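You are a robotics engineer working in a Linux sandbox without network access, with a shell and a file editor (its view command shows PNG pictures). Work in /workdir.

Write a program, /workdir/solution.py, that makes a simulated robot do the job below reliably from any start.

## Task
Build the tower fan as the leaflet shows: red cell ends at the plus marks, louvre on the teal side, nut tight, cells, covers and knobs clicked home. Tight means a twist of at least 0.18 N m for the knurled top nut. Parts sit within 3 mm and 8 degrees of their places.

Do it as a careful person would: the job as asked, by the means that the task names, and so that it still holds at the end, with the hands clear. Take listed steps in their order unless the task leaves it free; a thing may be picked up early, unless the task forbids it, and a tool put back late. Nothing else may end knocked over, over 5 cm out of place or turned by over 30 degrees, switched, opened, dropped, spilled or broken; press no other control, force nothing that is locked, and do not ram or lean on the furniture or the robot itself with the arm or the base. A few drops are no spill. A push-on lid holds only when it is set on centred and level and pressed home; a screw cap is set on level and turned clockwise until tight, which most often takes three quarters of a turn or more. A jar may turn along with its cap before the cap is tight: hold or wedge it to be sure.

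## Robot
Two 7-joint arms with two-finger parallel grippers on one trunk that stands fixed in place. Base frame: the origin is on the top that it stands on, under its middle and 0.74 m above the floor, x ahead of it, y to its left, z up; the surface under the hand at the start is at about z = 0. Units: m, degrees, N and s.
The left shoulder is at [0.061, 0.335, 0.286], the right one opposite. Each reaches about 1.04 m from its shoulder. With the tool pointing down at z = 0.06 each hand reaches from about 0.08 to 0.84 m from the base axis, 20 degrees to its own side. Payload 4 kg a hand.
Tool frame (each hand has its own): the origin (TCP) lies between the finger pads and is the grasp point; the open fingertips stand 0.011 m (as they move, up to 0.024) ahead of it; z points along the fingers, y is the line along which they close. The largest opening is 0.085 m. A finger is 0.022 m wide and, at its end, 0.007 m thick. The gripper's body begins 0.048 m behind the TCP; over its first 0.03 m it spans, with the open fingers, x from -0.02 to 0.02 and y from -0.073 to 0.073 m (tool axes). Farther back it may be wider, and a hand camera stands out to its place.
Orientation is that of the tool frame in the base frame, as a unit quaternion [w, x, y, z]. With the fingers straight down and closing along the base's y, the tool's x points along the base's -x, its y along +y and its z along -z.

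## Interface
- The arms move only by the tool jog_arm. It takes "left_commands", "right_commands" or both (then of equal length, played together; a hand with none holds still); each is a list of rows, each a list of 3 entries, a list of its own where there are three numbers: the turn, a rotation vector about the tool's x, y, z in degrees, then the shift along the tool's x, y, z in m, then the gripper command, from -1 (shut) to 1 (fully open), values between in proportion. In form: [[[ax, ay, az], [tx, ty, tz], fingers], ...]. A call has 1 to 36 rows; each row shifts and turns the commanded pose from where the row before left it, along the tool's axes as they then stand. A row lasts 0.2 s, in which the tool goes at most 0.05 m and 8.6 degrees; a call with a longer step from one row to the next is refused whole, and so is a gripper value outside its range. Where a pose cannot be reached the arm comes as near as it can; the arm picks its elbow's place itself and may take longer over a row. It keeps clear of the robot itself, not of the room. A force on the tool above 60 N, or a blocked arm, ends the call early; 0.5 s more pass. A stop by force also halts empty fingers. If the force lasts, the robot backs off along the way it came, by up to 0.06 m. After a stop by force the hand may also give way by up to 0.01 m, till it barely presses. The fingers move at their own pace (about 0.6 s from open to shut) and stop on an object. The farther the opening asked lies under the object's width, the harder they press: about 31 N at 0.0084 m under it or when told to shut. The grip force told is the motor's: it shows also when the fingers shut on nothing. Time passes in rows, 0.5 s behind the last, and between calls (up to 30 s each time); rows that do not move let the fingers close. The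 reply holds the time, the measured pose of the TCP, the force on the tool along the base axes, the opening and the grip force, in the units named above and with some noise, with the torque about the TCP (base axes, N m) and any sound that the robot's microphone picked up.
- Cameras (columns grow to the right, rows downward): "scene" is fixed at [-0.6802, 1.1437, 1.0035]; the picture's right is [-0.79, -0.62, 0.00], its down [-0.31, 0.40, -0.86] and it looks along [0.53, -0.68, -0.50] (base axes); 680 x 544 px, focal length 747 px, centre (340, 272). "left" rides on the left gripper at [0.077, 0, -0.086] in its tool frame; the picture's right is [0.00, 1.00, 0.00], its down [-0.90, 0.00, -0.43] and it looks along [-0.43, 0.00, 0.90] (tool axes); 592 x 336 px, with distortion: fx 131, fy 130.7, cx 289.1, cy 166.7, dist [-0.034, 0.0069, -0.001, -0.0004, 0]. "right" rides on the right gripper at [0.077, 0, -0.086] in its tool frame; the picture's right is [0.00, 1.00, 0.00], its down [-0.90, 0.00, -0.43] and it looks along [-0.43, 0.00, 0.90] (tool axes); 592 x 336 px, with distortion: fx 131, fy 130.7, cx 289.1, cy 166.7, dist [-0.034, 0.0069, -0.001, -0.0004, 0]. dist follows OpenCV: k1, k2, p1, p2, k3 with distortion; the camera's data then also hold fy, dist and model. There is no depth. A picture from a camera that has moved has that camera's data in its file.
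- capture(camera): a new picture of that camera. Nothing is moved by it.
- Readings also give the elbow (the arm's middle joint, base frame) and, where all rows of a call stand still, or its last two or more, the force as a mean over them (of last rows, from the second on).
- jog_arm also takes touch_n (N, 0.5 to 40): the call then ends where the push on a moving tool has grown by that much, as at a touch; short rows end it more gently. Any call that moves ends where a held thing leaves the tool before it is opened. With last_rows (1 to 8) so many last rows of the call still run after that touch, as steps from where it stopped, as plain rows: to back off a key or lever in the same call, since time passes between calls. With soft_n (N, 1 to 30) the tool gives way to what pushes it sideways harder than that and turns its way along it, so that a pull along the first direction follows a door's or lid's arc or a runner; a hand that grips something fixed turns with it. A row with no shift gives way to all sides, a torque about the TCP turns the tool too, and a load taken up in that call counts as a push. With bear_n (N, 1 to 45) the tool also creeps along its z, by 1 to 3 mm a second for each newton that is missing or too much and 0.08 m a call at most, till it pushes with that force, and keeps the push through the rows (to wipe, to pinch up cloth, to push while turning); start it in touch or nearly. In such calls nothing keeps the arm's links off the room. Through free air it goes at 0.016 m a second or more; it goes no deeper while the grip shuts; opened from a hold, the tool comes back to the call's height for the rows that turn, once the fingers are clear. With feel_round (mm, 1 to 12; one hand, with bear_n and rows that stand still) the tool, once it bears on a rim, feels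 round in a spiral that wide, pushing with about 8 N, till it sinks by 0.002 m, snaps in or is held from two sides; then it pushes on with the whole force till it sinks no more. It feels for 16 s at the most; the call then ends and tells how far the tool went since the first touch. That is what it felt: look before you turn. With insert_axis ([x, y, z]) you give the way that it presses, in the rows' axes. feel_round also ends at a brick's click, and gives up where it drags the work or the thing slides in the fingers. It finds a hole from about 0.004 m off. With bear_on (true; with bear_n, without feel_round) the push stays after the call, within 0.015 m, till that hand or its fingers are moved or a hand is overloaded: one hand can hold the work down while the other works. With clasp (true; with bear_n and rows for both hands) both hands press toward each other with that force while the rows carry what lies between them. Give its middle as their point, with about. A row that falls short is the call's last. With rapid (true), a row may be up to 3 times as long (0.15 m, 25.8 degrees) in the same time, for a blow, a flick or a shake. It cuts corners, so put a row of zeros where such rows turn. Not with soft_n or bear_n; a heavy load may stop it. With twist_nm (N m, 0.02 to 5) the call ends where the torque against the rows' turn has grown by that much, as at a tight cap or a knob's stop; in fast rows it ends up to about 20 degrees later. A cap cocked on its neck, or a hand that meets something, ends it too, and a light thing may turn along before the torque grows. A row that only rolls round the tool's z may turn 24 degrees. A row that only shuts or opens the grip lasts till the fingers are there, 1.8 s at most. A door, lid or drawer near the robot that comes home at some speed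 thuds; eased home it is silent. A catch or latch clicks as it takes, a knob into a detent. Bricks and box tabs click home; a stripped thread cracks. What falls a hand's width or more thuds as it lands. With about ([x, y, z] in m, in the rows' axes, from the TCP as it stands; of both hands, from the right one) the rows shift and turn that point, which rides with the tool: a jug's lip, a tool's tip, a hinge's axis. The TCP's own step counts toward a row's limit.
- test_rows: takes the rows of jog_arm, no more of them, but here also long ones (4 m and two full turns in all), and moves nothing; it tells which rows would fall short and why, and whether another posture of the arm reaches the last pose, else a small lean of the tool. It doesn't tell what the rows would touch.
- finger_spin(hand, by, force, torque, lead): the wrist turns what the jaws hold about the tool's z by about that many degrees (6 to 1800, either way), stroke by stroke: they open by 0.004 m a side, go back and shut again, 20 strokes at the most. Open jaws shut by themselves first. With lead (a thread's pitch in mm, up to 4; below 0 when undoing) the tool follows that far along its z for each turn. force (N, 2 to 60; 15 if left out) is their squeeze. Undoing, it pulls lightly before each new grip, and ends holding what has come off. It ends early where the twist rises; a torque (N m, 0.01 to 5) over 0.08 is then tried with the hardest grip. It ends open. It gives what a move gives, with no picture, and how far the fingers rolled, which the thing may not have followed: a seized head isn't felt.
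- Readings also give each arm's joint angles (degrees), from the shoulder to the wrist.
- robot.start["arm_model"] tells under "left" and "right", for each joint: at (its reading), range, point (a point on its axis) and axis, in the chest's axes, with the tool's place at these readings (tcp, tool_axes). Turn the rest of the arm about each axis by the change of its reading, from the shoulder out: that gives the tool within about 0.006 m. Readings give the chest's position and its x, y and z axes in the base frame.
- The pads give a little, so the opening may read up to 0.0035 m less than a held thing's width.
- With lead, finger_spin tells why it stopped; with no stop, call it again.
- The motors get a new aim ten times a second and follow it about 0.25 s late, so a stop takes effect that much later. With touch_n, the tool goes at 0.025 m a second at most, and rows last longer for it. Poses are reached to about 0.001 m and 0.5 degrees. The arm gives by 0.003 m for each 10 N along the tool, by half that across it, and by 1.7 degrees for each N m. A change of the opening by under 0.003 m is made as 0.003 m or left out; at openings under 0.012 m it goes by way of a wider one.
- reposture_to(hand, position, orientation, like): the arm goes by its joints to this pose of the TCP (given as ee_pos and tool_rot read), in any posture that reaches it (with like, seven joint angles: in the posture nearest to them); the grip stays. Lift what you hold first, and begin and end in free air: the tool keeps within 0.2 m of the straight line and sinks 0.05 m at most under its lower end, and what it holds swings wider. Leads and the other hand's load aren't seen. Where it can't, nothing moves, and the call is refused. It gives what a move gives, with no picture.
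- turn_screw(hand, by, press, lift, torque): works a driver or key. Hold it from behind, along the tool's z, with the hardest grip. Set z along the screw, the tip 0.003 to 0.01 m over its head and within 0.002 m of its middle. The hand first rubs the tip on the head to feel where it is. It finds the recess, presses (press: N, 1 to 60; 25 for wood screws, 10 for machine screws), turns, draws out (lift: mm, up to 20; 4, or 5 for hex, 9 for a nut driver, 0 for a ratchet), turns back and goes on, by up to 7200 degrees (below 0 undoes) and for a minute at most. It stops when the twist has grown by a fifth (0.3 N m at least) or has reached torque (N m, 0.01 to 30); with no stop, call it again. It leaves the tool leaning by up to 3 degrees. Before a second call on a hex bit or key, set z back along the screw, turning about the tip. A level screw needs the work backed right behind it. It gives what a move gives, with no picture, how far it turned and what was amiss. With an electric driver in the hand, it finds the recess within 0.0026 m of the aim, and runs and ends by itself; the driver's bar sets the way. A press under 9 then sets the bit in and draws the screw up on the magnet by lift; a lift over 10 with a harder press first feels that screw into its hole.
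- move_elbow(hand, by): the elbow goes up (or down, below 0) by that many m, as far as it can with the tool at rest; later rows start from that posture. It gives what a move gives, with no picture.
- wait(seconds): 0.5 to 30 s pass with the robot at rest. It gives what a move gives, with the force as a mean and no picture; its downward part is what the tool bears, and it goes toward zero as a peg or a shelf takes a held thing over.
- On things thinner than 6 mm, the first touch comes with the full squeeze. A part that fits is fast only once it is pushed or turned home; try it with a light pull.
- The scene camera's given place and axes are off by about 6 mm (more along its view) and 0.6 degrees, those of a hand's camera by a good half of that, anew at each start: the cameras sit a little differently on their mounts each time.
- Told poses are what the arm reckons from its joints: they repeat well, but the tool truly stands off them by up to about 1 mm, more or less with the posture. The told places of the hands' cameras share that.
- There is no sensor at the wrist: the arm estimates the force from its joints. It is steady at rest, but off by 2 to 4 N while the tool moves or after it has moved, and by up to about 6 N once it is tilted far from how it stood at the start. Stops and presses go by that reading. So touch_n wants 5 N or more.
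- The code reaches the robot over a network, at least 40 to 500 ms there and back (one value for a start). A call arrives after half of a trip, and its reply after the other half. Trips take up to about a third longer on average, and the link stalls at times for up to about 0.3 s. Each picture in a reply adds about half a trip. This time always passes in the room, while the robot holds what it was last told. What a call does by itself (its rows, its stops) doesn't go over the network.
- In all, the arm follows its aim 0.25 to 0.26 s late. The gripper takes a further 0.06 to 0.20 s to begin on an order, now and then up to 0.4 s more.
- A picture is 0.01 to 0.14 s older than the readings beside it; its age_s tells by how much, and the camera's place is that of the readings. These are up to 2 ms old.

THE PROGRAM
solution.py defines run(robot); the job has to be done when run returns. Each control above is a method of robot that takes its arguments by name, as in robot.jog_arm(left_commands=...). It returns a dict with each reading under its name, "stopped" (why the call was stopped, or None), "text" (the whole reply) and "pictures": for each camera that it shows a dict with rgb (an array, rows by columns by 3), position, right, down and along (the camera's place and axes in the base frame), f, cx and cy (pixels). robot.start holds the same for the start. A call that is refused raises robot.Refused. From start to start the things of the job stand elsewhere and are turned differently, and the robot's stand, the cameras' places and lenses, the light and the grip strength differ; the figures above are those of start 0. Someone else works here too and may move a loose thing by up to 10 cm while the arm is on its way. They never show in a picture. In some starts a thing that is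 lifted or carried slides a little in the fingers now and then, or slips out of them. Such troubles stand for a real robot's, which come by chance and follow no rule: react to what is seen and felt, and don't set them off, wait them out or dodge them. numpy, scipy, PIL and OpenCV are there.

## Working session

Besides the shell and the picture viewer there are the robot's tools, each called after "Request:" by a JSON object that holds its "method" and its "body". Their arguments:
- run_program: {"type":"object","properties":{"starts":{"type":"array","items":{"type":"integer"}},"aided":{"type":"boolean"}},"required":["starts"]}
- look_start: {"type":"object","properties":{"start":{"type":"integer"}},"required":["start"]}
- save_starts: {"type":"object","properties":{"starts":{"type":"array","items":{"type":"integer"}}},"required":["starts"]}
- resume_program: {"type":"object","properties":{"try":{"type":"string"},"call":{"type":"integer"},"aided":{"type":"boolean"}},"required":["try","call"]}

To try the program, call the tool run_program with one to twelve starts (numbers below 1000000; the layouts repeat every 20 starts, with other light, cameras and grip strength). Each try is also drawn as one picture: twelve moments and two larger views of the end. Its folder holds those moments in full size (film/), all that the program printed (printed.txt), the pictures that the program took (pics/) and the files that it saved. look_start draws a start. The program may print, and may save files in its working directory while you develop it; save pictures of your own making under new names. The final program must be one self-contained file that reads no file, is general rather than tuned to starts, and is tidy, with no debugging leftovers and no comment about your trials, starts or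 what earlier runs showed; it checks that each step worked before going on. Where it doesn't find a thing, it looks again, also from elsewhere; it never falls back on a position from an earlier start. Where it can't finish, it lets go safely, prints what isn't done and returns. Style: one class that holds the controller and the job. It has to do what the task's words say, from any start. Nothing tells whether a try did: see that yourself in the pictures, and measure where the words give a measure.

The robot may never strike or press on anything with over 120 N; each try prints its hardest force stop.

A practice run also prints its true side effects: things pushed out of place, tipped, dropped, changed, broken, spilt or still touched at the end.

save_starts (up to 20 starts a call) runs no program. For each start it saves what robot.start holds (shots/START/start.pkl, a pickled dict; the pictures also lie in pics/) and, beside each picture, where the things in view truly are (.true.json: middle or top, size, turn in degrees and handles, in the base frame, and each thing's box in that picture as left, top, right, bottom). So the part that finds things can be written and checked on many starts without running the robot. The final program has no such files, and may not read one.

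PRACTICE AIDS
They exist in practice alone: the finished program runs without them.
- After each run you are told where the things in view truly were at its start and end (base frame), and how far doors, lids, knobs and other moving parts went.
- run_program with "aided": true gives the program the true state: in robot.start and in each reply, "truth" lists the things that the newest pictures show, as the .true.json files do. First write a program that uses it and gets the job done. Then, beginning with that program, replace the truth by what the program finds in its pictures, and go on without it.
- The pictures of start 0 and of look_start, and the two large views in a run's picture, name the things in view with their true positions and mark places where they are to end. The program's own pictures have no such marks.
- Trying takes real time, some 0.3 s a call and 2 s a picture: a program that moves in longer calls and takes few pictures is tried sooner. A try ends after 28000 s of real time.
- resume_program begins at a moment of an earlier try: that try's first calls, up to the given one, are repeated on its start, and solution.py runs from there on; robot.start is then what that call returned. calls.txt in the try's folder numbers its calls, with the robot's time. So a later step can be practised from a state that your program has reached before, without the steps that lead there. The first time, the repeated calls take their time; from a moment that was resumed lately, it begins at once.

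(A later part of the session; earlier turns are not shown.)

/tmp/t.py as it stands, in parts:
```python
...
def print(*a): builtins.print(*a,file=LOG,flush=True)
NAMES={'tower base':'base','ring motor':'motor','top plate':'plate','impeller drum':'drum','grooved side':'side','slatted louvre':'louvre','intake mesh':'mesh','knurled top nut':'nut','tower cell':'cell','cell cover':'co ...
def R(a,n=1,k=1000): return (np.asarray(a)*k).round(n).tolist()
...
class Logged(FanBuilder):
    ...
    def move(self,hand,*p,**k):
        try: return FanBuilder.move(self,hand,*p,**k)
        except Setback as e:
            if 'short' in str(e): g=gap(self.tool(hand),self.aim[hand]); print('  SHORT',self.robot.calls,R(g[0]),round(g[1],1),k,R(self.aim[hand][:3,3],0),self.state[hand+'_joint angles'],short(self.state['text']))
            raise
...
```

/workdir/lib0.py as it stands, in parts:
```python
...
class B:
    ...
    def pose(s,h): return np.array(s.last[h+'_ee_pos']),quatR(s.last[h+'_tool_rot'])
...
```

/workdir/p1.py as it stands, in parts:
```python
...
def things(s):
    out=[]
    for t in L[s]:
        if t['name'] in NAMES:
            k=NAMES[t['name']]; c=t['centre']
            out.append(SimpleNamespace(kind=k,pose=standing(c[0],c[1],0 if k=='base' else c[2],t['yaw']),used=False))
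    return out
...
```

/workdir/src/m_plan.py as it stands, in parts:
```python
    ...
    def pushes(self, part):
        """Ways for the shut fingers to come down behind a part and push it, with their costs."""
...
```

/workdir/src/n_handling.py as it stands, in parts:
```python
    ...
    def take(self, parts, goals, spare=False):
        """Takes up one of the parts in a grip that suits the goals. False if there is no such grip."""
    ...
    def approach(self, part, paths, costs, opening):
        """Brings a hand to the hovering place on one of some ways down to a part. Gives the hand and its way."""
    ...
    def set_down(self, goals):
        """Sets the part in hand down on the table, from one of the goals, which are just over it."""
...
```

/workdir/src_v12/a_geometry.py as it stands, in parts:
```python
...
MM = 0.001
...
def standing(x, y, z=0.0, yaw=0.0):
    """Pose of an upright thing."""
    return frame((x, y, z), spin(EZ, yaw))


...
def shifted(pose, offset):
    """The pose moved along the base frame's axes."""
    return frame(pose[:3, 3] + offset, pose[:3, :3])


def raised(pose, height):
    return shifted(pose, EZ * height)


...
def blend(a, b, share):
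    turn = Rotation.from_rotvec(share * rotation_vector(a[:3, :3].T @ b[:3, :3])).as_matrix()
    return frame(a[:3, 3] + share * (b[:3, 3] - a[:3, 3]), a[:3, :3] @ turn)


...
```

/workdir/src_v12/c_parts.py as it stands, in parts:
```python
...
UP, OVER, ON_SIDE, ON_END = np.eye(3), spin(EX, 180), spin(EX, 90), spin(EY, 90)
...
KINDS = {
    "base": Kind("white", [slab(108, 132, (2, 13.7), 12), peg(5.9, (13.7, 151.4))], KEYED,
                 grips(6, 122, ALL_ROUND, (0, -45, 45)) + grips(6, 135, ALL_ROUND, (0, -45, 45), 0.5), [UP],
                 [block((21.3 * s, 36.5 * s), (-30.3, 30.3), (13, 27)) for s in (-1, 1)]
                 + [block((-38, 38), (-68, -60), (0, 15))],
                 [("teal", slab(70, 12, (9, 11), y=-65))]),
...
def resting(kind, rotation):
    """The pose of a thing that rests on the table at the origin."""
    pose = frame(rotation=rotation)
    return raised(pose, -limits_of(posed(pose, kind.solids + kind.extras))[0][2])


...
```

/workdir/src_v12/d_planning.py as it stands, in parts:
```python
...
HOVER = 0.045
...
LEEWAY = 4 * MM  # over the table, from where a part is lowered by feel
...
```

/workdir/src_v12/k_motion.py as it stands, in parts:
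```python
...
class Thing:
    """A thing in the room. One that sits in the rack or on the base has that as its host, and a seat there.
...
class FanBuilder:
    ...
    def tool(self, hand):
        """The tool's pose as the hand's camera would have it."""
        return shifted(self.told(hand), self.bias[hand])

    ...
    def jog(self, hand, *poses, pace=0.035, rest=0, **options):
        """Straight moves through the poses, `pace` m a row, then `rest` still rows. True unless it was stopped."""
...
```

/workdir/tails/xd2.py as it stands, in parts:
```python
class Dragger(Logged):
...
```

```bash
cd /workdir && sed -n 100,200p src/n_handling.py; cat tails/xd2.py; cat dev.sh; cat build.sh; wc -l final_v12.py
```

```text
            self.move(hand, raised(way.poses[-1], 0.04))
        self.lower(goal[2, 3] - 5 * MM, 7, 0.002)
        self.note(part, righted(KINDS[part.kind], goal))
        self.let_go(way.poses[-1][2, 3] + 0.06)
        if hold.was_askew or hold.setbacks:
            self.forget(part)
        else:
            self.aim_at(part, self.look(hand))

    def put_aside(self):
        """Sets the part in hand down in the open, upright if that can be done."""
        part = self.held.part
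        choices = ([raised(place, spare) for place in self.open_places(part, rest)]
                   for rest in KINDS[part.kind].rests + [self.load_pose()[:3, :3]] for spare in (0, 0.012))
        self.set_down(next(filter(self.way_for_load, choices), []))

    def bring_out(self, parts, seat):
        """Sets a part that no grip takes to its seat down where one does, or at least turns or pushes it that way."""
        name, kind = parts[0].kind, KINDS[parts[0].kind]
        upright = self.open_places(parts[0], kind.rests[0])

        def leads_on(goal):
            part = Thing(name, raised(goal, -LEEWAY))
            is_overturned = nearest_rest(part)[0] is not kind.rests[0]
            return self.plan(part, [seat], kind.grips) or is_overturned and self.plan(part, upright, spare_grips(part))

        for rest in kind.rests:
            goals = self.open_places(parts[0], rest)
            for choice in (list(itertools.islice(filter(leads_on, goals), 6)), goals):
                if choice and self.take(parts, choice, spare=True):
                    return self.set_down(choice)
        if not parts[0].host:
            self.nudge(parts[0])

    def nudge(self, part):
        """Pushes a loose part toward more room with the shut fingertips."""
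        hand, path = self.approach(part, *self.pushes(part), 0)
        self.forget(part)
        self.jog(hand, raised(path[-2], -3 * MM), touch_n=6, pace=0.002, rest=1)
        self.jog(hand, raised(self.tool(hand), MM), rest=1)
        self.jog(hand, shifted(self.aim[hand], path[-1][:3, 3] - path[-2][:3, 3]), touch_n=10, pace=0.004)
        self.jog(hand, blend(self.aim[hand], path[-2], 0.2))
        self.move(hand, raised(self.aim[hand], HOVER), pace=0.015)

    def move_base(self):
        """Carries the base to the nearest place that gives the hands room round it. False if that cannot be done."""
        if not self.plan(self.base, [raised(self.base.pose, LEEWAY)], KINDS["base"].grips):
            return False
        places = self.free_places(self.base, -0.01)[0]
        apart = np.linalg.norm(places - self.base.pose[:2, 3], axis=1)
        places = places[np.argsort(apart)][np.sort(apart) > 0.015][::3]
        for limit, (x, y) in itertools.product((AMPLE, CRAMPED), places):
            goal = standing(x, y, LEEWAY, yaw_of(self.base.pose))
            if self.has_room(goal, limit) and self.take([self.base], [goal]):
                self.roomy = goal
                self.set_down([goal])
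                return True
        return False

    def fetch(self, step):
        """Takes up a part for a step, in a grip in which it can be built in."""
        for limit in np.linspace(CRAMPED, AMPLE, 4):
            parts = [thing for thing in self.things if thing.kind == step.kind and not thing.step]
            if not parts:
                raise Setback(f"the {step.name} is not to be seen")
            parts = [part for part in parts if part.askew or part.host is self.base] or parts
            seat = raised(self.base.pose @ step.seat, step.release)
            steady = [part for part in parts if part.kind in dict(RACKED) or nearest_rest(part)[1] < 5]
            if self.take(steady, [seat]):
                return
            if self.has_room(self.base.pose, limit) or not self.move_base():
                self.bring_out(parts, seat)
                self.find_lost_parts([])
        raise Setback(f"no grip suits the {step.name}")
class Dragger(Logged):
    def nudge(self,part):
        k=part.kind; print('  before',[(t['centre'],t['yaw'],t['tilt']) for t in self.truth if NAMES.get(t['name'])==k],'top',R(limits_of(bulk(part))[1][2]),'attempt',self.attempt)
        Logged.nudge(self,part)
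        t=self.robot.capture(camera='scene').get('truth') or []; t=t['things'] if isinstance(t,dict) else t
        print('  after',[(u['centre'],u['yaw'],u['tilt']) for u in t if NAMES.get(u['name'])==k])
def experiment(s):
    s.__class__=Dragger
    step=next(x for x in STEPS if x.name=='mesh'); get=lambda:next(t for t in s.things if t.kind=='mesh')
    goals=[standing(0.392,-0.665,LEEWAY,yaw)@resting(KINDS['mesh'],ON_SIDE) for yaw in (0,180)]
    print('take',s.take([get()],goals,spare=True)); s.set_down(goals)
    s.things.append(Thing('mesh',raised(goals[0],-LEEWAY),inspected=True))
    for k in range(2):
        m=get(); s.strokes=lambda part:[(part.pose[:3,3],0,0)]
        s.nudge(m); del s.strokes
        t=s.robot.capture(camera='scene')['truth']; t=t['things'] if isinstance(t,dict) else t
        u=next(u for u in t if NAMES.get(u['name'])=='mesh'); s.things.append(Thing('mesh',standing(*u['centre'][:2],0,u['yaw'])@resting(KINDS['mesh'],ON_SIDE),inspected=True))
    s.forget(get()); print('AT THE WALL'); s.find_lost_parts([])
    for attempt in range(2):
        s.attempt=attempt
        try:
            if attempt: s.recover()
            s.fetch(step); print('FETCHED',attempt,s.robot.calls); s.put_aside(); break
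        except Setback as e: print('setback',e)

import base64,zlib
D=pickle.loads(zlib.decompress(base64.b64decode("eJzdm308VNkfxz2Mp7SlJ2mzUlmLLJX0aOZotcljUqlEeZjRkIeMGUVEepB2SjRSCmUrrSaE1MrMaT1EWq1EqEShiJaU3Z797r0zd36vtp0Z+s3sb3P/4HW/53vP/XzP+zvn3HPOvZGEhPcWMtgRztJjKtKp3v4bgliuLD09JsHDPYjCYqr7M/w2hRit9wygUYz8GL50b3cazT2ExRy+nkbxDPAPotMYnnTWQRZTAfNkMZX8yTyXgywbmV0sC1kPVjTLkaVnI2tDsCHsZlGVmApkesgmCnqRnNdcVsweXrk8U9aMZW9vb92PHNgfGxk6yyPGItIgcYy58ebfofrVIu0U1i0gwz9e67nEFvXVAw2eHU7j++Hl+Vq7OpdduiE4//DoAX9v/9iPhciwt6cjTUSguXtuZFEVqSpobFTVDyMbg2gd/2Nu/PHzHNh6YOTxvPJuMCOG9mx3OIdjPTnLaPT6WsC3Q3W+31zNHdUF5ATiuOYZ+w6vvA97ZE8TdBZtI757FqTi0cEhyvI1bJ3GiGlgTBOj+QOtQd5kikit2jwNAk241i0pC94feSrQCibx/XCtuV9cGzE+rgE287Ry+Fo5uNYORbk/485nD0irjawohXxPqOQy1kT39IlC/FoT7MjF7Wa430CJntxEHFb348AUIm1JnfwpyBe8mnmNtV848gpT8qUi7j2hyLUnSbgZP6op6Qh2wL/WKKVmZCr6BjCCaaKTEm8l5T7y832cbnBMl9QVkpwBSh/GjW9PuQVa+K1psut9qmk6B/Y3Xjf1adwCm1zHXo+43wy7+a1ppZq3pOx6BpyjMeZp6YtuMKdo7drKA5JozX7s6P6oppAO3RnKbLbA/tWj0didR1zrRpWAicaNOorbEwStzbdD3M9hX6L/6B0Db00Fz4BgCk1kY6aoNZrMf9sNAjfFmtwfnQrGVYLTNT2eHHsL1aSjyxpwO0zl+xVdmaR4Z6Y755wPufJxaCVojEg41ET1JJZs96Jdvu4uSM0jbpYvDaJ3D7w3olqLknl0SVzKia/aYMWRrueOqu0wZ9+tVq+1wcSUk1YLNhRxAN8OcD//lTs1J8625hjUKT7Ya1gGNBNN057MDiTKPnts9eZ7PyJ++w2aZJlpg5HJVNjk604XnaDp5XCFXXsc0AlNt4Xvu+FF1ayFVmP2EN0a2Ef0X3NwO8D9sqc4qGoeX0WsULrWuX1WGQytbojc9M6ZQ6n90nuSwh6B2KlVmkqDE0vwpPj6itT6cm7k/Cce1XBYQqXfT6d/B3uV69e8kFtO7MzMapz50y3At8M/+X513+llp1n6Ecn2aVz9pYVwsfb5uKKr/sSu779P5Rirc3ANHUlUmUKFqEHwdxclczY8E7JZPxsevbcm5Ex3N/xFY96OY9qjOaFfnbiWPqsK8O3AlO/nOpnjJ6u/kfjWp+fRnRVF0OHdK39rnY2c/PsPZC55ThE0acDMOPlByWQSyDSGn8gmnePdjf36Fya5Dsu37iEd2u6UbrM3nKikTwhTW1yC27m4n7nOtjXp/c6chePiKAoWZ2GU74XdjnvDOeZZUcrG/c4CrRGubpXB3NhBNOkmUTLNt/Zht48PDj+n09vBZbRqhc1XdufELPZJ+u1dHW4n4X6R0/NdJ45U5CiT2x+xii6Ce0YnixF/ovnP1THpqooCmRs7DcolKHNr2zvs9qsTjHaXzaoj/ahzZmPvJCLR5Xauy7Ydhbidi/utCHR115R35aTFnHU8m1QAcruqIzS1iRy1uK2cCfKuApk9/dyKQclkKvgF0ANE96bninswEcovrZSezusmZZSmBiolreL4rZ/ca0Ovx+1c3K/a6Eb0zohw4iOdaKOv1XOg+knbhNCkVcQxw0pKt0WEc97zB5JdLwNzaNTtg0nTjf4BHiK1Zv3xJ1b3PIuGmVfPPeLCu5qGN12WcJim8Z6J1tdxOwn3e1wwq+7b/UuJTocTDRz9H8HKSW9uFLgsIbrYWk0E+5dy8EHPbJWZiTI7bBD894uSOffL91i1E5Keu64ddpvk1tJtkP7MjhPytf7tFPUq3M7F/UadyLROIlgR3z5oZ9fot8A7CbHlWc/siPWGxa9jCVaCDsp79PG5g5LJlPdn0EW2qCuN1wKzcw8E+1eWkchb9k3zHu5GXLwtPk12VSmYw7Nzcb8pXuNnLWtwJjoU32thVzbBOqutbK/hbpyHRmqGqxqcBVLrJrEsH4TuHAx9P0oQVaTW3zcokdMVCiDRri+8pdWDE5ZkHBZXi3RaMFWBNuIuwM81dt1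tIU3dQOT7g5ooNcOq6ha4TqX89PweqiBDn15wSuEGuhGjC/8czzi4esBaKUyFIDplEzantP/ooCDzqYAAP7TwU55ehd18oH68p9+fxUwaeMF8rE9+F6ZOg+9mjv/n14pdZYlXEi2SljDhLA2C04hvH/3F/l8/ZHKLzHA7hM5vM5G8Gpt5cUC0hAfYUjXl7qttFUAm41m1ncdxQa0SCNCjDa370wNEZv/oEsD/GGBmcnf6VZsyQYB4rRIIcGXLqaMl2sIDvFJx4vv854+lTPABKiK7AqixNZ3JC1IlSXBKNo0a9/TTA5QQQVREWJkgwH+QYM0WdNb3aOgSFBfgv57gOKyxhAfYjs7aNVulTLAJqcPygVQIPsSq/vQAJUOQjQUkFYK3eSkoNMC3WI4+lDLBxqXo+sx1aRBMQ/rIdzWfHqBkCGagcTX9Xwiq7UAHiuahS1BcgJ89QUsPtdXz8u4NXYLiAvzXE4x/GgZM1wkPMICb+qVxY72UCXaiIgquSYOgW4HVcLlpjz85QMkQzEdFRF+VBsHl6GxomXCCiV+iOwy1UibYgU3KpEJQG92v1RJOUFyAkiGYh20b/18IwmA0R28OXYLiAvzXExyDDeTCCd7gzdSkTPAx9kgvldlEMzbECicoLkDJEMxBxuItHVIhWILW9J1wglrr0HGkWMoEddFXV/SkQvAA2lYjhRMUF6BkCPZiL+dIhWCNHfosJpzgPcOc5O70fCkTbHvz07NquwowQvIET2DjnHCC4gKUDMHscrSzLhMEKEGC4la2exjoMJEsZYL4yrYUfoPiVrbFBSjZlW0p/AbFESzH1k2PCwlgCBAUF+BnT3DR9gSLH3yFERoCBMUF+NkTdFRG71k8dAmKC/CzJ0hw4K13CRMu4R3ef56guAAlvMP7z6+L3rGZE7PQ7aaUCeLrolIgKG5dVFyAkl0XlQJBcfuDOWjuzKmVMkF8f1AKBMXtD4oLULL7g1IgqID0oTlfCQ9w70G0m22QMkFtpA/1KZQKwWq0f37y6QFKhmAXmiYxUiEobhz0QPuYtntDdxwUF+C/fhwURzAZ231qHroExQX42ROMQTfurB4OXYLiAvzsCTLi0BxtHboExQX4jxKkMIdtdvf1DVofRKH4s/YwCVSKL5llzyR4eLsHsdAPbgm+FK+/e+dc8Gpxj09DEUkXyiQYBBwNtIUyD10WLqEtxm7EVKB5b6CKvLroldGSh0uBTE58WGmUCZSZqji9vtoColczmPLu3n6oCB9beRkZUSwybFe3h+Z3At4HAE0gcbnSlsfTU82wLTYt/KmxGbB5fnB6Mac99mWSGW5Pa/eYfsfwjFnefGWH4jYvM/4nZPAY9p60sGeWD1n4LBcjclvvgtoN8W1w/ImdqlfTHsOtpWTXXjkrcNLBImZYbz0wYJhfLkTshi9036yMbwOOu2a4ZrIDYdL14wbOpTfgsbXmrX2tFEAZTfDLpflC8+POjZ393ZDqdXFqXWPFgEQymAQf981Bgka1BBeKYl30+oox9ZZgbyo3uDxvPoOp4useROdlRTiLeko4waP2FfnuJ2+DGr2wDA7hAby94sq61QnZ2N2CmIp+AQx/epAIiIq8eqa3qCn/fPTM17Bt2Fl59sVlIP/Oj6Qog2Cg1UFYEFnuBru+6KOT7aigcqLmvlgHuqgmx6v8OkTRkr7JA451NWpU3bkIyoeRsmoiN8MsjSiZFTPIQO+sz3cFfWbgi8D5hJE0Mt5A7jS//wr+m5f+lW3keUSvHDowMnT22UwwiZ9m52FXiplhCZi1KFk3+1wmyHJwXLNicy2Yar11h7FtNdDtiNXfciYTTFBpnmraVAu4LcmesKgJGA3XV16L+G8z1z12IbgWFJ4lxs5JfgQ6Y6rXPM/KBLZvjOqtR9aC3oilfnOWPAUrPea3fJORCbKr5tyPGF4LnEnsVnmnHtCUF+f0B1L/a8dfNaJUkPsqtyPd7XMQdNNywiJE54gghUIqYjc/VU4tsOoT0oUo4fGd+WsOVd3DvrSACUT7X3745SrXee2HH5n+oHJxT1KXKly/5/TYrXKKILeq+D1aHhKxtcGx8TdSzsJfMf9bcQXHJjHechsUR5k8pMlAph11uu+0J6TgXeex8s03MwoTXcZCx2jjd+i5xZVFs8zCRsHZrkvL9OZqA4+jNobftqiCRv3Jb9ByIV0hHseSG9/82oXqvv8icnboGGOg/mKGW+Q8beCV2pexcIwxXNym24OWL56dH4HWW1O5jt2FlOd3Ko4iNqmChhRtEfdR4qXb3Be9XXHfBShfKXG8Fn0tUfYKfj4v2TFtcdMJgJ/n71h/QN1JRlA+oFrN+bWa4+cTDz2Q/51EEJzzaxWco7W6In+w38hgshjiWRwaX59ogtjvJbYEmm6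uhXgWu2wZfdfpdCb4RqH98vSmWujh8qAwC8liz7C0/bGIv8YY+qUliP/hUw5GJCSLI8Njq2ciWTzxVPkfciNqYX7NMW4zksX7Do/SWpibCS4vT9pmo1oL89Yf75mAZPE8m83D7RH/qMyfLsup1MKWHzKiS+WfA0b1ZYXfcjJBD3VXbxti3+Nk61D16VkM7l94V+UfmEPaX/ZhFiefnrhy/tlxcOpyx9ar9f2kBd1P0CyEDSV6+023qwDWYgvMv2D1E7kK9xck2saIeB3NqVCZoLHsVXY/13bl8Neov1G1Gzsv6hnXsKED82/ngmZf+btc0/etjeEX9KH23aikRvZzbmfjwT7UX1wWtx5h9KJ+Pxc0HNpTqQnluDonitn6YPL4WRdKKjXBkwD2W7R83+oJLw9f6iVpGVwoyUHKFeq0ZN24vaTJdsl9n2sWMxhG/wGXzu/X")))
def run(robot):
    global arm_from_model
    arms=iter([Arm(*D['arms'][h][:5],[]) for h in HANDS]); arm_from_model=lambda *a: next(arms)
    spy=Spy(robot); spy.start=dict(robot.start); spy.start.setdefault('arm_model',dict(left=0,right=0)); spy.start.update({k:v for k,v in robot.wait(seconds=0.5).items() if k!='arm_model'})
    s=Logged(spy); s.restore(D); s.roomy=s.base.pose; s.aim={h:s.tool(h) for h in HANDS}
    try:
        experiment(s)
        for st in STEPS[0:0]: s.persist(st.name,s.build_in,st)
        s.withdraw(); print('END',s.robot.calls,s.state['clock'])
    except Exception: print(traceback.format_exc())
#!/bin/bash
cd /workdir; cat tails/log.py tails/${1:-full}.py > /tmp/t.py && ./build.sh /tmp/t.py
#!/bin/bash
cd /workdir; cat src/[a-y]_*.py ${1:-src/z_run.py} > solution.py; python -m py_compile solution.py
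2251 final_v12.py
```

```bash
cd /workdir && export OMP_NUM_THREADS=1 OPENBLAS_NUM_THREADS=1 && python vf.py 050 0.218,-0.185,169 0.16,0.014,119 0.257,-0.153,-140 0.156,-0.185,17 0.391,-0.239,-162 0.198,-0.208,67 0.2,0.02,-26 0.213,-0.205,-9 0.251,0.043,118 0.25,-0.214,101 0.212,-0.212,175 0.202,-0.027,-96; grep -n "def jog" -A45 src/*.py | head -90
```

```text
src/k_motion.py:111:    def jog(self, hand, *poses, pace=0.035, rest=0, **options):
src/k_motion.py-112-        """Straight moves through the poses, `pace` m a row, then `rest` still rows. True unless it was stopped."""
src/k_motion.py-113-        fingers = float(2 * self.jaws[hand] / WIDEST - 1)
src/k_motion.py-114-        track = [self.aim[hand]]
src/k_motion.py-115-        for pose in poses:
src/k_motion.py-116-            start, (length, angle) = track[-1], gap(track[-1], pose)
src/k_motion.py-117-            count = int(max(length / pace, angle / 8.4)) + 1
src/k_motion.py-118-            track += [blend(start, pose, (k + 1) / count) for k in range(count)]
src/k_motion.py-119-        track += track[-1:] * rest
src/k_motion.py-120-        steps = [inverse(a) @ b for a, b in zip(track, track[1:])]
src/k_motion.py-121-        rows = [[np.degrees(rotation_vector(s[:3, :3])).tolist(), s[:3, 3].tolist(), fingers] for s in steps]
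src/k_motion.py-122-        for first in range(0, len(rows), 36):
src/k_motion.py-123-            if self.order("jog_arm", **{hand + "_commands": rows[first:first + 36]}, **options)["stopped"]:
src/k_motion.py-124-                self.aim[hand] = self.tool(hand)
src/k_motion.py-125-                return False
src/k_motion.py-126-        self.aim[hand] = self.tool(hand) if "bear_n" in options or "soft_n" in options else track[-1]
src/k_motion.py-127-        return True
src/k_motion.py-128-
src/k_motion.py-129-    def move(self, hand, *poses, **options):
src/k_motion.py-130-        """A jog that has to arrive."""
src/k_motion.py-131-        if not self.jog(hand, *poses, **options):
src/k_motion.py-132-            raise Setback(f"the {hand} hand was stopped: {self.state['stopped']}")
src/k_motion.py-133-        length, angle = gap(self.tool(hand), self.aim[hand])
src/k_motion.py-134-        if length > 8 * MM or angle > 3:
src/k_motion.py-135-            raise Setback(f"the {hand} hand fell short")
src/k_motion.py-136-
src/k_motion.py-137-    def set_jaws(self, hand, opening):
src/k_motion.py-138-        self.jaws[hand] = float(np.clip(opening, 0, WIDEST))
src/k_motion.py-139-        self.jog(hand, rest=2)
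src/k_motion.py-140-
src/k_motion.py-141-    # ------------------------------------------------------------ travel
src/k_motion.py-142-
src/k_motion.py-143-    def obstacles(self, hand, *ignored, at_rest=False):
src/k_motion.py-144-        """What an arm must keep clear of, with the other arm where it is or at rest."""
src/k_motion.py-145-        other = HANDS[1 - HANDS.index(hand)]
src/k_motion.py-146-        solids = self.room + MAST + [column(self.arms[hand])]
src/k_motion.py-147-        solids += arm_solids(self.arms[other], self.rests[other] if at_rest else self.joints(other))
src/k_motion.py-148-        return solids + self.others(*ignored)
src/k_motion.py-149-
src/k_motion.py-150-    def fixtures(self, surely=False):
src/k_motion.py-151-        """What stands fixed on the table: the room that it may take up, or that it surely does."""
src/k_motion.py-152-        cartons = self.room[1:] if self.walls_seen else []
src/k_motion.py-153-        return MAST + [column(arm) for arm in self.arms.values()] + (set_back(cartons) if surely else cartons)
src/k_motion.py-154-
src/k_motion.py-155-    def others(self, *ignored):
src/k_motion.py-156-        """The solids of all things but those named and the one in hand."""
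```

View /workdir/v/a.png

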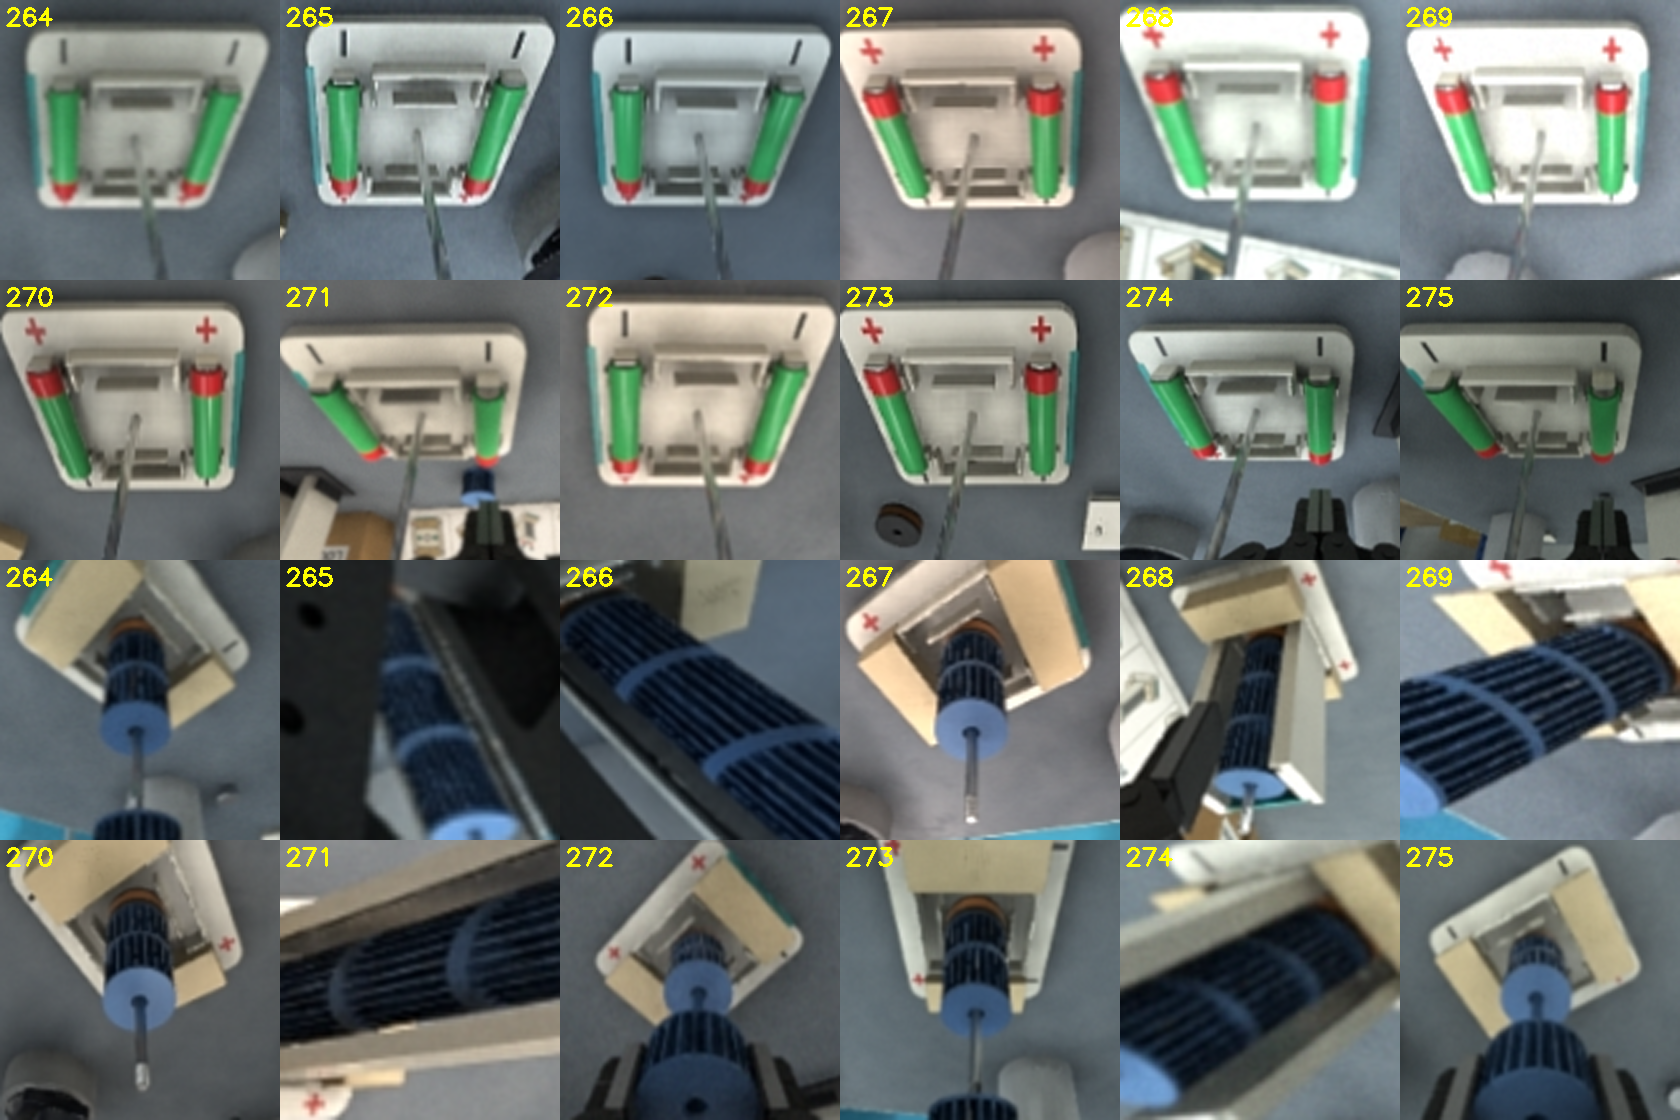

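```bash
cd /workdir && grep -v "jog_arm {} " runs/056*/log.txt | cut -c1-220 | head -70; sed -n 1,60p src/n_handling.py
```

```text
  aim 5 mesh [0.95] [] moved [1.2, 0.6, 0.0] err [0.9, 0.1, -0.5] yaw -0.1 tilt 90.0/90
  grasp right pitch -24 / -66 [424.0, -619.0, 2.0] w 55.0 71.0 cost 2.5
take True
  # 15 jog_arm {'touch_n': 7} [391.4, -669.2, 22.9] z 2.2 F [0.4, 1.2, 0.1] Tz 0.41 w 0.0548 |  TOUCH
  set down mesh [392.0, -665.0, 2.0] err [-31.0, -46.0, -0.5] yaw -6.0 tilt 90.0/90
  before [([0.423, -0.619, 0.002], -84.0, 90)] top 3.0 attempt 0
  aim 22 mesh [0.95] [] moved [0.1, -0.6, -0.0] err [0.1, -0.6, -0.5] yaw -0.5 tilt 90.0/90
  # 24 jog_arm {'touch_n': 6} [350.5, -659.2, 25.6] z None F [0.2, 1.3, 2.7] Tz 0.16 w 0.0 | 
  # 25 jog_arm {'touch_n': 10} [358.1, -659.8, 25.6] z None F [2.8, 1.1, 2.1] Tz -0.1 w 0.0 |  TOUCH
  NUDGE 27 mesh [392.0, -665.0, 2.0] [392.0, -666.0, 1.0]
  after [([0.395, -0.665, 0.002], 0.0, 90)]
  before [([0.392, -0.665, 0.002], 0.0, 90)] top 3.0 attempt 0
  aim 32 mesh [0.94] [] moved [-0.1, -0.3, -0.0] err [-0.1, -0.3, -0.5] yaw -0.4 tilt 90.0/90
  # 34 jog_arm {'touch_n': 6} [353.6, -659.6, 25.4] z None F [0.1, 2.5, 4.4] Tz 0.27 w 0.0 | 
  # 35 jog_arm {'touch_n': 10} [368.2, -659.1, 25.8] z None F [0.8, 1.6, 2.6] Tz 0.11 w 0.0 |  TOUCH
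  NUDGE 37 mesh [395.0, -665.0, 2.0] [395.0, -665.0, 1.0]
  after [([0.404, -0.665, 0.002], 0.0, 90)]
AT THE WALL
  INSPECT 70 mesh [404.0, -665.0, 10.0] sup 1.09 ([404.0, -665.0, 2.0], 'err [0.5, -0.4, -0.5] yaw -0.4 tilt 90.0/90')
  things base(390,-240) rack(334,-474) side(343,-399) side(337,-449) louvre(307,-527) cover(396,230) cover(116,181) plate(117,-181) cell(307,-111) cell(253,-143) drum(158,-53) drum(375,93) drum(111,104) motor(382,-71) kn
  aim 75 mesh [0.94] [] moved [-0.5, 2.0, 0.0] err [0.0, 1.7, -0.5] yaw -0.4 tilt 89.9/90
  grasp right pitch -34 / 56 [404.0, -663.0, 2.0] w 55.0 71.0 cost 4.3
FETCHED 0 80
  # 87 jog_arm {'touch_n': 7} [277.2, 256.6, 22.8] z 1.9 F [0.2, -1.4, -1.1] Tz 0.04 w 0.0548 |  TOUCH
  set down mesh [225.0, 270.0, 2.0] err [-179.0, 935.0, -0.5] yaw -12.2 tilt 90.0/90
END 94 574.4

    # ------------------------------------------------------------ taking and letting go

    def take(self, parts, goals, spare=False):
        """Takes up one of the parts in a grip that suits the goals. False if there is no such grip."""
        for _ in range(3):
            plans = (self.plan(part, goals, spare_grips(part) if spare else KINDS[part.kind].grips) for part in parts)
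            plan = min(filter(None, plans), key=lambda p: p.cost, default=None)
            if plan is None:
                return False
            path = self.hover(plan.hand, plan.part, plan.opening, plan.way)
            if path is not None:
                self.grasp(plan, path)
                return True
        raise self.lost(plan.part, "keeps moving")

    def hover(self, hand, part, opening, way):
        """Brings a hand over a part and looks. Gives the way's poses by that look, or None if it needs a new way."""
        planned = part.pose
        self.make_way_for(hand)
        if opening < self.jaws[hand]:
            self.set_jaws(hand, opening)
        self.travel(hand, way.joints)
        self.jaws[hand] = opening
        self.move(hand, way.poses[1], rest=3)
        self.aim_at(part, self.look(hand))
        length, angle = gap(planned, part.pose)
        if length < 7 * MM and angle < 8:
            return part.pose @ inverse(planned) @ way.poses
        self.move(hand, way.poses[0])
        return None

    def approach(self, part, paths, costs, opening):
        """Brings a hand to the hovering place on one of some ways down to a part. Gives the hand and its way."""
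        paths, costs = [inverse(part.pose) @ path for path in paths], costs + self.whims(len(paths))
        for _ in range(3):
            ways = {hand: best_way(self.arms[hand], [part.pose @ path for path in paths], hand_beads(opening),
                                   self.obstacles(hand, part, at_rest=True), self.joints(hand), costs)
                    for hand in HANDS}
            hand = min(filter(ways.get, HANDS), key=lambda side: ways[side].cost, default=None)
            path = self.hover(hand, part, opening, ways[hand]) if hand else None
            if path is not None:
                self.move(hand, path[1])
                return hand, path
        raise Setback(f"the {part.kind} cannot be reached")

    def grasp(self, plan, path):
        hand, part, grip = plan.hand, plan.part, plan.grip
        self.move(hand, path[1])
        self.move(hand, path[-1], touch_n=12, rest=1)
        self.set_jaws(hand, 0)
        if abs(self.opening(hand) - grip.width) > 4 * MM:
            self.set_jaws(hand, plan.opening)
            raise self.lost(part, "is not between the fingers")
        self.held = SimpleNamespace(
            hand=hand, part=part, width=self.opening(hand), in_hand=inverse(grip.pose), grasped=inverse(grip.pose),
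            spread=LEANING_HOLD if part.host or part.askew else SQUARE_HOLD, was_askew=part.askew, setbacks=0)
        part.host, part.inspected = None, False
        self.move(hand, path[1], pace=0.015)
        self.move(hand, path[0], rest=2)
```

```bash
cd /workdir && python - <<'E'
import re
p='src/n_handling.py'; s=open(p).read()
old='''        self.jog(hand, raised(path[-2], -3 * MM), touch_n=6, pace=0.002, rest=1)
        self.jog(hand, raised(self.tool(hand), MM), rest=1)
        self.jog(hand, shifted(self.aim[hand], path[-1][:3, 3] - path[-2][:3, 3]), touch_n=10, pace=0.004)
'''
new='''        self.jog(hand, raised(path[-2], -5 * MM), touch_n=6, pace=0.002, rest=2)
        self.jog(hand, shifted(self.aim[hand], path[-1][:3, 3] - path[-2][:3, 3]), touch_n=20, pace=0.004)
'''
assert old in s
open(p,'w').write(s.replace(old,new))
t=open('tails/xd2.py').read()
i=t.index('import base64'); 
head='''class Dragger(Logged):
    def where(self):
        t=self.robot.capture(camera='scene')['truth']; t=t['things'] if isinstance(t,dict) else t
        return next(u for u in t if NAMES.get(u['name'])=='mesh')
def experiment(s):
    s.__class__=Dragger
    get=lambda:next(t for t in s.things if t.kind=='mesh')
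    goals=[standing(0.392,-0.645,LEEWAY,yaw)@resting(KINDS['mesh'],ON_SIDE) for yaw in (0,180)]
    print('take',s.take([get()],goals,spare=True)); s.set_down(goals)
    for heading,depth,touch in ((0,5,20),(180,5,20),(0,3,20),(180,3,20),(90,5,20),(270,5,20),(0,4,20),(180,4,20)):
      try:
        u=s.where(); s.things=[t for t in s.things if t.kind!='mesh']
        s.things.append(Thing('mesh',standing(*u['centre'][:2],0,u['yaw'])@resting(KINDS['mesh'],ON_SIDE),inspected=True))
        part=get(); s.strokes=lambda part:[(part.pose[:3,3],heading,0)]
        hand, path = s.approach(part, *s.pushes(part), 0)
        print('VARIANT',heading,depth,touch,'tool z',R(path[-2][:3,2]),'y',R(path[-2][:3,1]),'at',R(path[-2][:3,3]))
        s.jog(hand, raised(path[-2], -depth * MM), touch_n=6, pace=0.002, rest=2)
        s.jog(hand, shifted(s.aim[hand], path[-1][:3, 3] - path[-2][:3, 3]), touch_n=touch, pace=0.004)
        s.jog(hand, blend(s.aim[hand], path[-2], 0.2))
        s.move(hand, raised(s.aim[hand], HOVER), pace=0.015)
        v=s.where(); print('   RESULT',u['centre'],u['yaw'],'->',v['centre'],v['yaw'],v['tilt'])
      except Setback as e: print('setback',e)

'''
open('tails/xd3.py','w').write(head+t[i:])
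E
./dev.sh xd3
```

```text
(no output)
```

Request:
{"method": "resume_program", "body": {"try": "051_start268", "call": 171, "aided": true}}

```text
start 268: the program ran to its end; ended at 515 s after 78 calls; force stops 0; side effects: none; picture: runs/058_start268/film.png
truly, at the start (base frame, m): tower base middle [0.394, -0.263, 0.076], turned -162.0 degrees; ring motor middle [0.381, -0.069, 0.009], turned 136.0 degrees; impeller drum middle [0.374, 0.095, 0.016], turned 161.0 degrees; grooved side middle [0.342, -0.398, 0.065], turned 84.0 degrees; grooved side middle [0.337, -0.448, 0.065], turned -96.0 degrees; slatted louvre middle [0.306, -0.526, 0.065], turned -96.0 degrees; intake mesh middle [0.354, -0.531, 0.065], turned -96.0 degrees; knurled top nut middle [0.167, -0.496, 0.01], turned -175.0 degrees; tower cell middle [0.252, -0.142, 0.009], turned 94.0 degrees; cell cover middle [0.116, 0.182, 0.011], turned 131.0 degrees; fluted knob middle [0.252, -0.596, 0.007], turned 152.0 degrees; tower cell middle [0.306, -0.109, 0.009], turned -107.0 degrees; cell cover middle [0.395, 0.232, 0.011], turned -2.0 degrees; fluted knob middle [0.213, -0.7, 0.007], turned 106.0 degrees; carton of louvres middle [0.593, -0.525, 0.085], turned -89.0 degrees; tower fan leaflet middle [0.589, -0.19, 0.133], turned -88.0 degrees
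truly, at the end (base frame, m): tower base middle [0.389, -0.239, 0.076], turned -162.0 degrees; ring motor middle [0.381, -0.069, 0.009], turned 136.0 degrees; top plate middle [0.117, -0.18, 0.011], turned -91.0 degrees; impeller drum middle [0.158, -0.052, 0.016], turned 166.0 degrees; impeller drum middle [0.374, 0.095, 0.016], turned 161.0 degrees; impeller drum middle [0.111, 0.105, 0.016], turned 80.0 degrees; grooved side middle [0.342, -0.398, 0.065], turned 84.0 degrees; grooved side middle [0.337, -0.448, 0.065], turned -96.0 degrees; slatted louvre middle [0.307, -0.526, 0.065], turned -96.0 degrees; intake mesh middle [0.461, -0.646, 0.002], turned 2.0 degrees; knurled top nut middle [0.167, -0.496, 0.01], turned -175.0 degrees; tower cell middle [0.252, -0.142, 0.009], turned 94.0 degrees; cell cover middle [0.116, 0.182, 0.011], turned 131.0 degrees; fluted knob middle [0.252, -0.596, 0.007], turned 152.0 degrees; tower cell middle [0.306, -0.109, 0.009], turned -107.0 degrees; cell cover middle [0.395, 0.232, 0.011], turned -2.0 degrees
```

```bash
cd /workdir; grep -v "jog_arm {} " runs/058*/log.txt | cut -c1-220 | head -70
```

```text
  aim 5 mesh [0.95] [] moved [1.5, 0.6, 0.0] err [1.3, 0.1, -0.5] yaw -0.1 tilt 90.0/90
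  grasp right pitch -24 / -66 [424.0, -619.0, 2.0] w 55.0 71.0 cost 2.5
take True
  # 15 jog_arm {'touch_n': 7} [391.4, -648.4, 23.0] z 2.4 F [-0.2, 1.1, 1.1] Tz 0.31 w 0.0548 |  TOUCH
  set down mesh [392.0, -645.0, 2.0] err [-31.0, -26.0, -0.5] yaw -6.0 tilt 90.0/90
  aim 23 mesh [0.95] [] moved [-0.2, -0.3, -0.0] err [-0.2, -0.3, -0.5] yaw -0.1 tilt 90.0/90
VARIANT 0 5 20 tool z [0.5, 208.0, -978.1] y [-1000.0, 2.0, -0.1] at [350.8, -640.0, 27.4]
  # 25 jog_arm {'touch_n': 6} [350.1, -639.5, 25.6] z None F [1.0, 2.1, 0.4] Tz 0.2 w 0.0 |  TOUCH
   RESULT [0.392, -0.645, 0.002] 0.0 -> [0.434, -0.645, 0.002] -1.0 90
setback the mesh cannot be reached
  aim 34 mesh [0.84] [] moved [1.3, -0.4, 0.1] err [1.3, -0.4, -0.4] yaw -0.3 tilt 90.0/90
VARIANT 0 3 20 tool z [405.6, -1.7, -914.1] y [4.8, 1000.0, 0.3] at [394.0, -645.3, 28.0]
   RESULT [0.434, -0.645, 0.002] -1.0 -> [0.456, -0.647, 0.002] 0.0 90
setback the mesh cannot be reached
  aim 46 mesh [0.78] [] moved [1.5, 0.1, 0.0] err [1.5, 0.1, -0.5] yaw 0.1 tilt 90.1/90
VARIANT 90 5 20 tool z [404.5, 2.9, -914.5] y [-2.2, 1000.0, 2.2] at [457.4, -718.9, 27.8]
  # 48 jog_arm {'touch_n': 6} [456.2, -717.8, 26.3] z None F [0.5, 1.7, 1.2] Tz 0.13 w 0.0 |  TOUCH
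   RESULT [0.456, -0.647, 0.002] 0.0 -> [0.456, -0.603, 0.002] 0.0 90
  aim 57 mesh [0.84] [] moved [1.2, -0.3, -0.0] err [1.2, -0.3, -0.5] yaw 0.2 tilt 89.9/90
VARIANT 270 5 20 tool z [404.4, 0.1, -914.6] y [-3.2, 1000.0, -1.3] at [456.8, -531.3, 27.8]
  # 59 jog_arm {'touch_n': 6} [456.8, -530.3, 26.4] z None F [-0.5, 2.4, 1.0] Tz 0.22 w 0.0 |  TOUCH
   RESULT [0.456, -0.603, 0.002] 0.0 -> [0.456, -0.644, 0.002] 0.0 90
  aim 67 mesh [0.81] [] moved [3.5, -0.5, 0.1] err [3.5, -0.5, -0.4] yaw 0.1 tilt 90.0/90
VARIANT 0 4 20 tool z [740.4, 1.0, -672.1] y [-1.2, 1000.0, 0.3] at [407.6, -644.6, 25.8]
  # 69 jog_arm {'touch_n': 6} [407.3, -644.0, 24.4] z None F [1.7, 3.9, 2.3] Tz -0.08 w 0.0 |  TOUCH
  # 70 jog_arm {'touch_n': 20} [420.6, -644.0, 24.8] z None F [0.7, 3.2, 2.6] Tz -0.06 w 0.0 |  TOUCH
   RESULT [0.456, -0.644, 0.002] 0.0 -> [0.461, -0.646, 0.002] 2.0 90
setback the mesh cannot be reached
END 77 515.3
```

```bash
cd /workdir && ./dev.sh xd2
```

```text
(no output)
```

Request:
{"method": "resume_program", "body": {"try": "051_start268", "call": 171, "aided": true}}

```text
start 268: the program ran to its end; ended at 1423 s after 469 calls; force stops 0; side effects: none; picture: runs/059_start268/film.png
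truly, at the start (base frame, m): tower base middle [0.394, -0.263, 0.076], turned -162.0 degrees; ring motor middle [0.381, -0.069, 0.009], turned 136.0 degrees; impeller drum middle [0.374, 0.095, 0.016], turned 161.0 degrees; grooved side middle [0.342, -0.398, 0.065], turned 84.0 degrees; grooved side middle [0.337, -0.448, 0.065], turned -96.0 degrees; slatted louvre middle [0.306, -0.526, 0.065], turned -96.0 degrees; intake mesh middle [0.354, -0.531, 0.065], turned -96.0 degrees; knurled top nut middle [0.167, -0.496, 0.01], turned -175.0 degrees; tower cell middle [0.252, -0.142, 0.009], turned 94.0 degrees; cell cover middle [0.116, 0.182, 0.011], turned 131.0 degrees; fluted knob middle [0.252, -0.596, 0.007], turned 152.0 degrees; tower cell middle [0.306, -0.109, 0.009], turned -107.0 degrees; cell cover middle [0.395, 0.232, 0.011], turned -2.0 degrees; fluted knob middle [0.213, -0.7, 0.007], turned 106.0 degrees; carton of louvres middle [0.593, -0.525, 0.085], turned -89.0 degrees; tower fan leaflet middle [0.589, -0.19, 0.133], turned -88.0 degrees
truly, at the end (base frame, m): tower base middle [0.389, -0.239, 0.076], turned -162.0 degrees; ring motor middle [0.381, -0.069, 0.009], turned 136.0 degrees; top plate middle [0.117, -0.18, 0.011], turned -91.0 degrees; impeller drum middle [0.158, -0.052, 0.016], turned 166.0 degrees; impeller drum middle [0.374, 0.095, 0.016], turned 161.0 degrees; impeller drum middle [0.111, 0.105, 0.016], turned 80.0 degrees; grooved side middle [0.342, -0.398, 0.065], turned 84.0 degrees; grooved side middle [0.337, -0.448, 0.065], turned -96.0 degrees; slatted louvre middle [0.307, -0.526, 0.065], turned -96.0 degrees; intake mesh middle [0.432, -0.448, 0.002], turned -11.0 degrees; knurled top nut middle [0.167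, -0.496, 0.01], turned -175.0 degrees; tower cell middle [0.252, -0.142, 0.009], turned 94.0 degrees; cell cover middle [0.116, 0.182, 0.011], turned 131.0 degrees; fluted knob middle [0.252, -0.596, 0.007], turned 152.0 degrees; tower cell middle [0.306, -0.109, 0.009], turned -107.0 degrees; cell cover middle [0.395, 0.232, 0.011], turned -2.0 degrees
```

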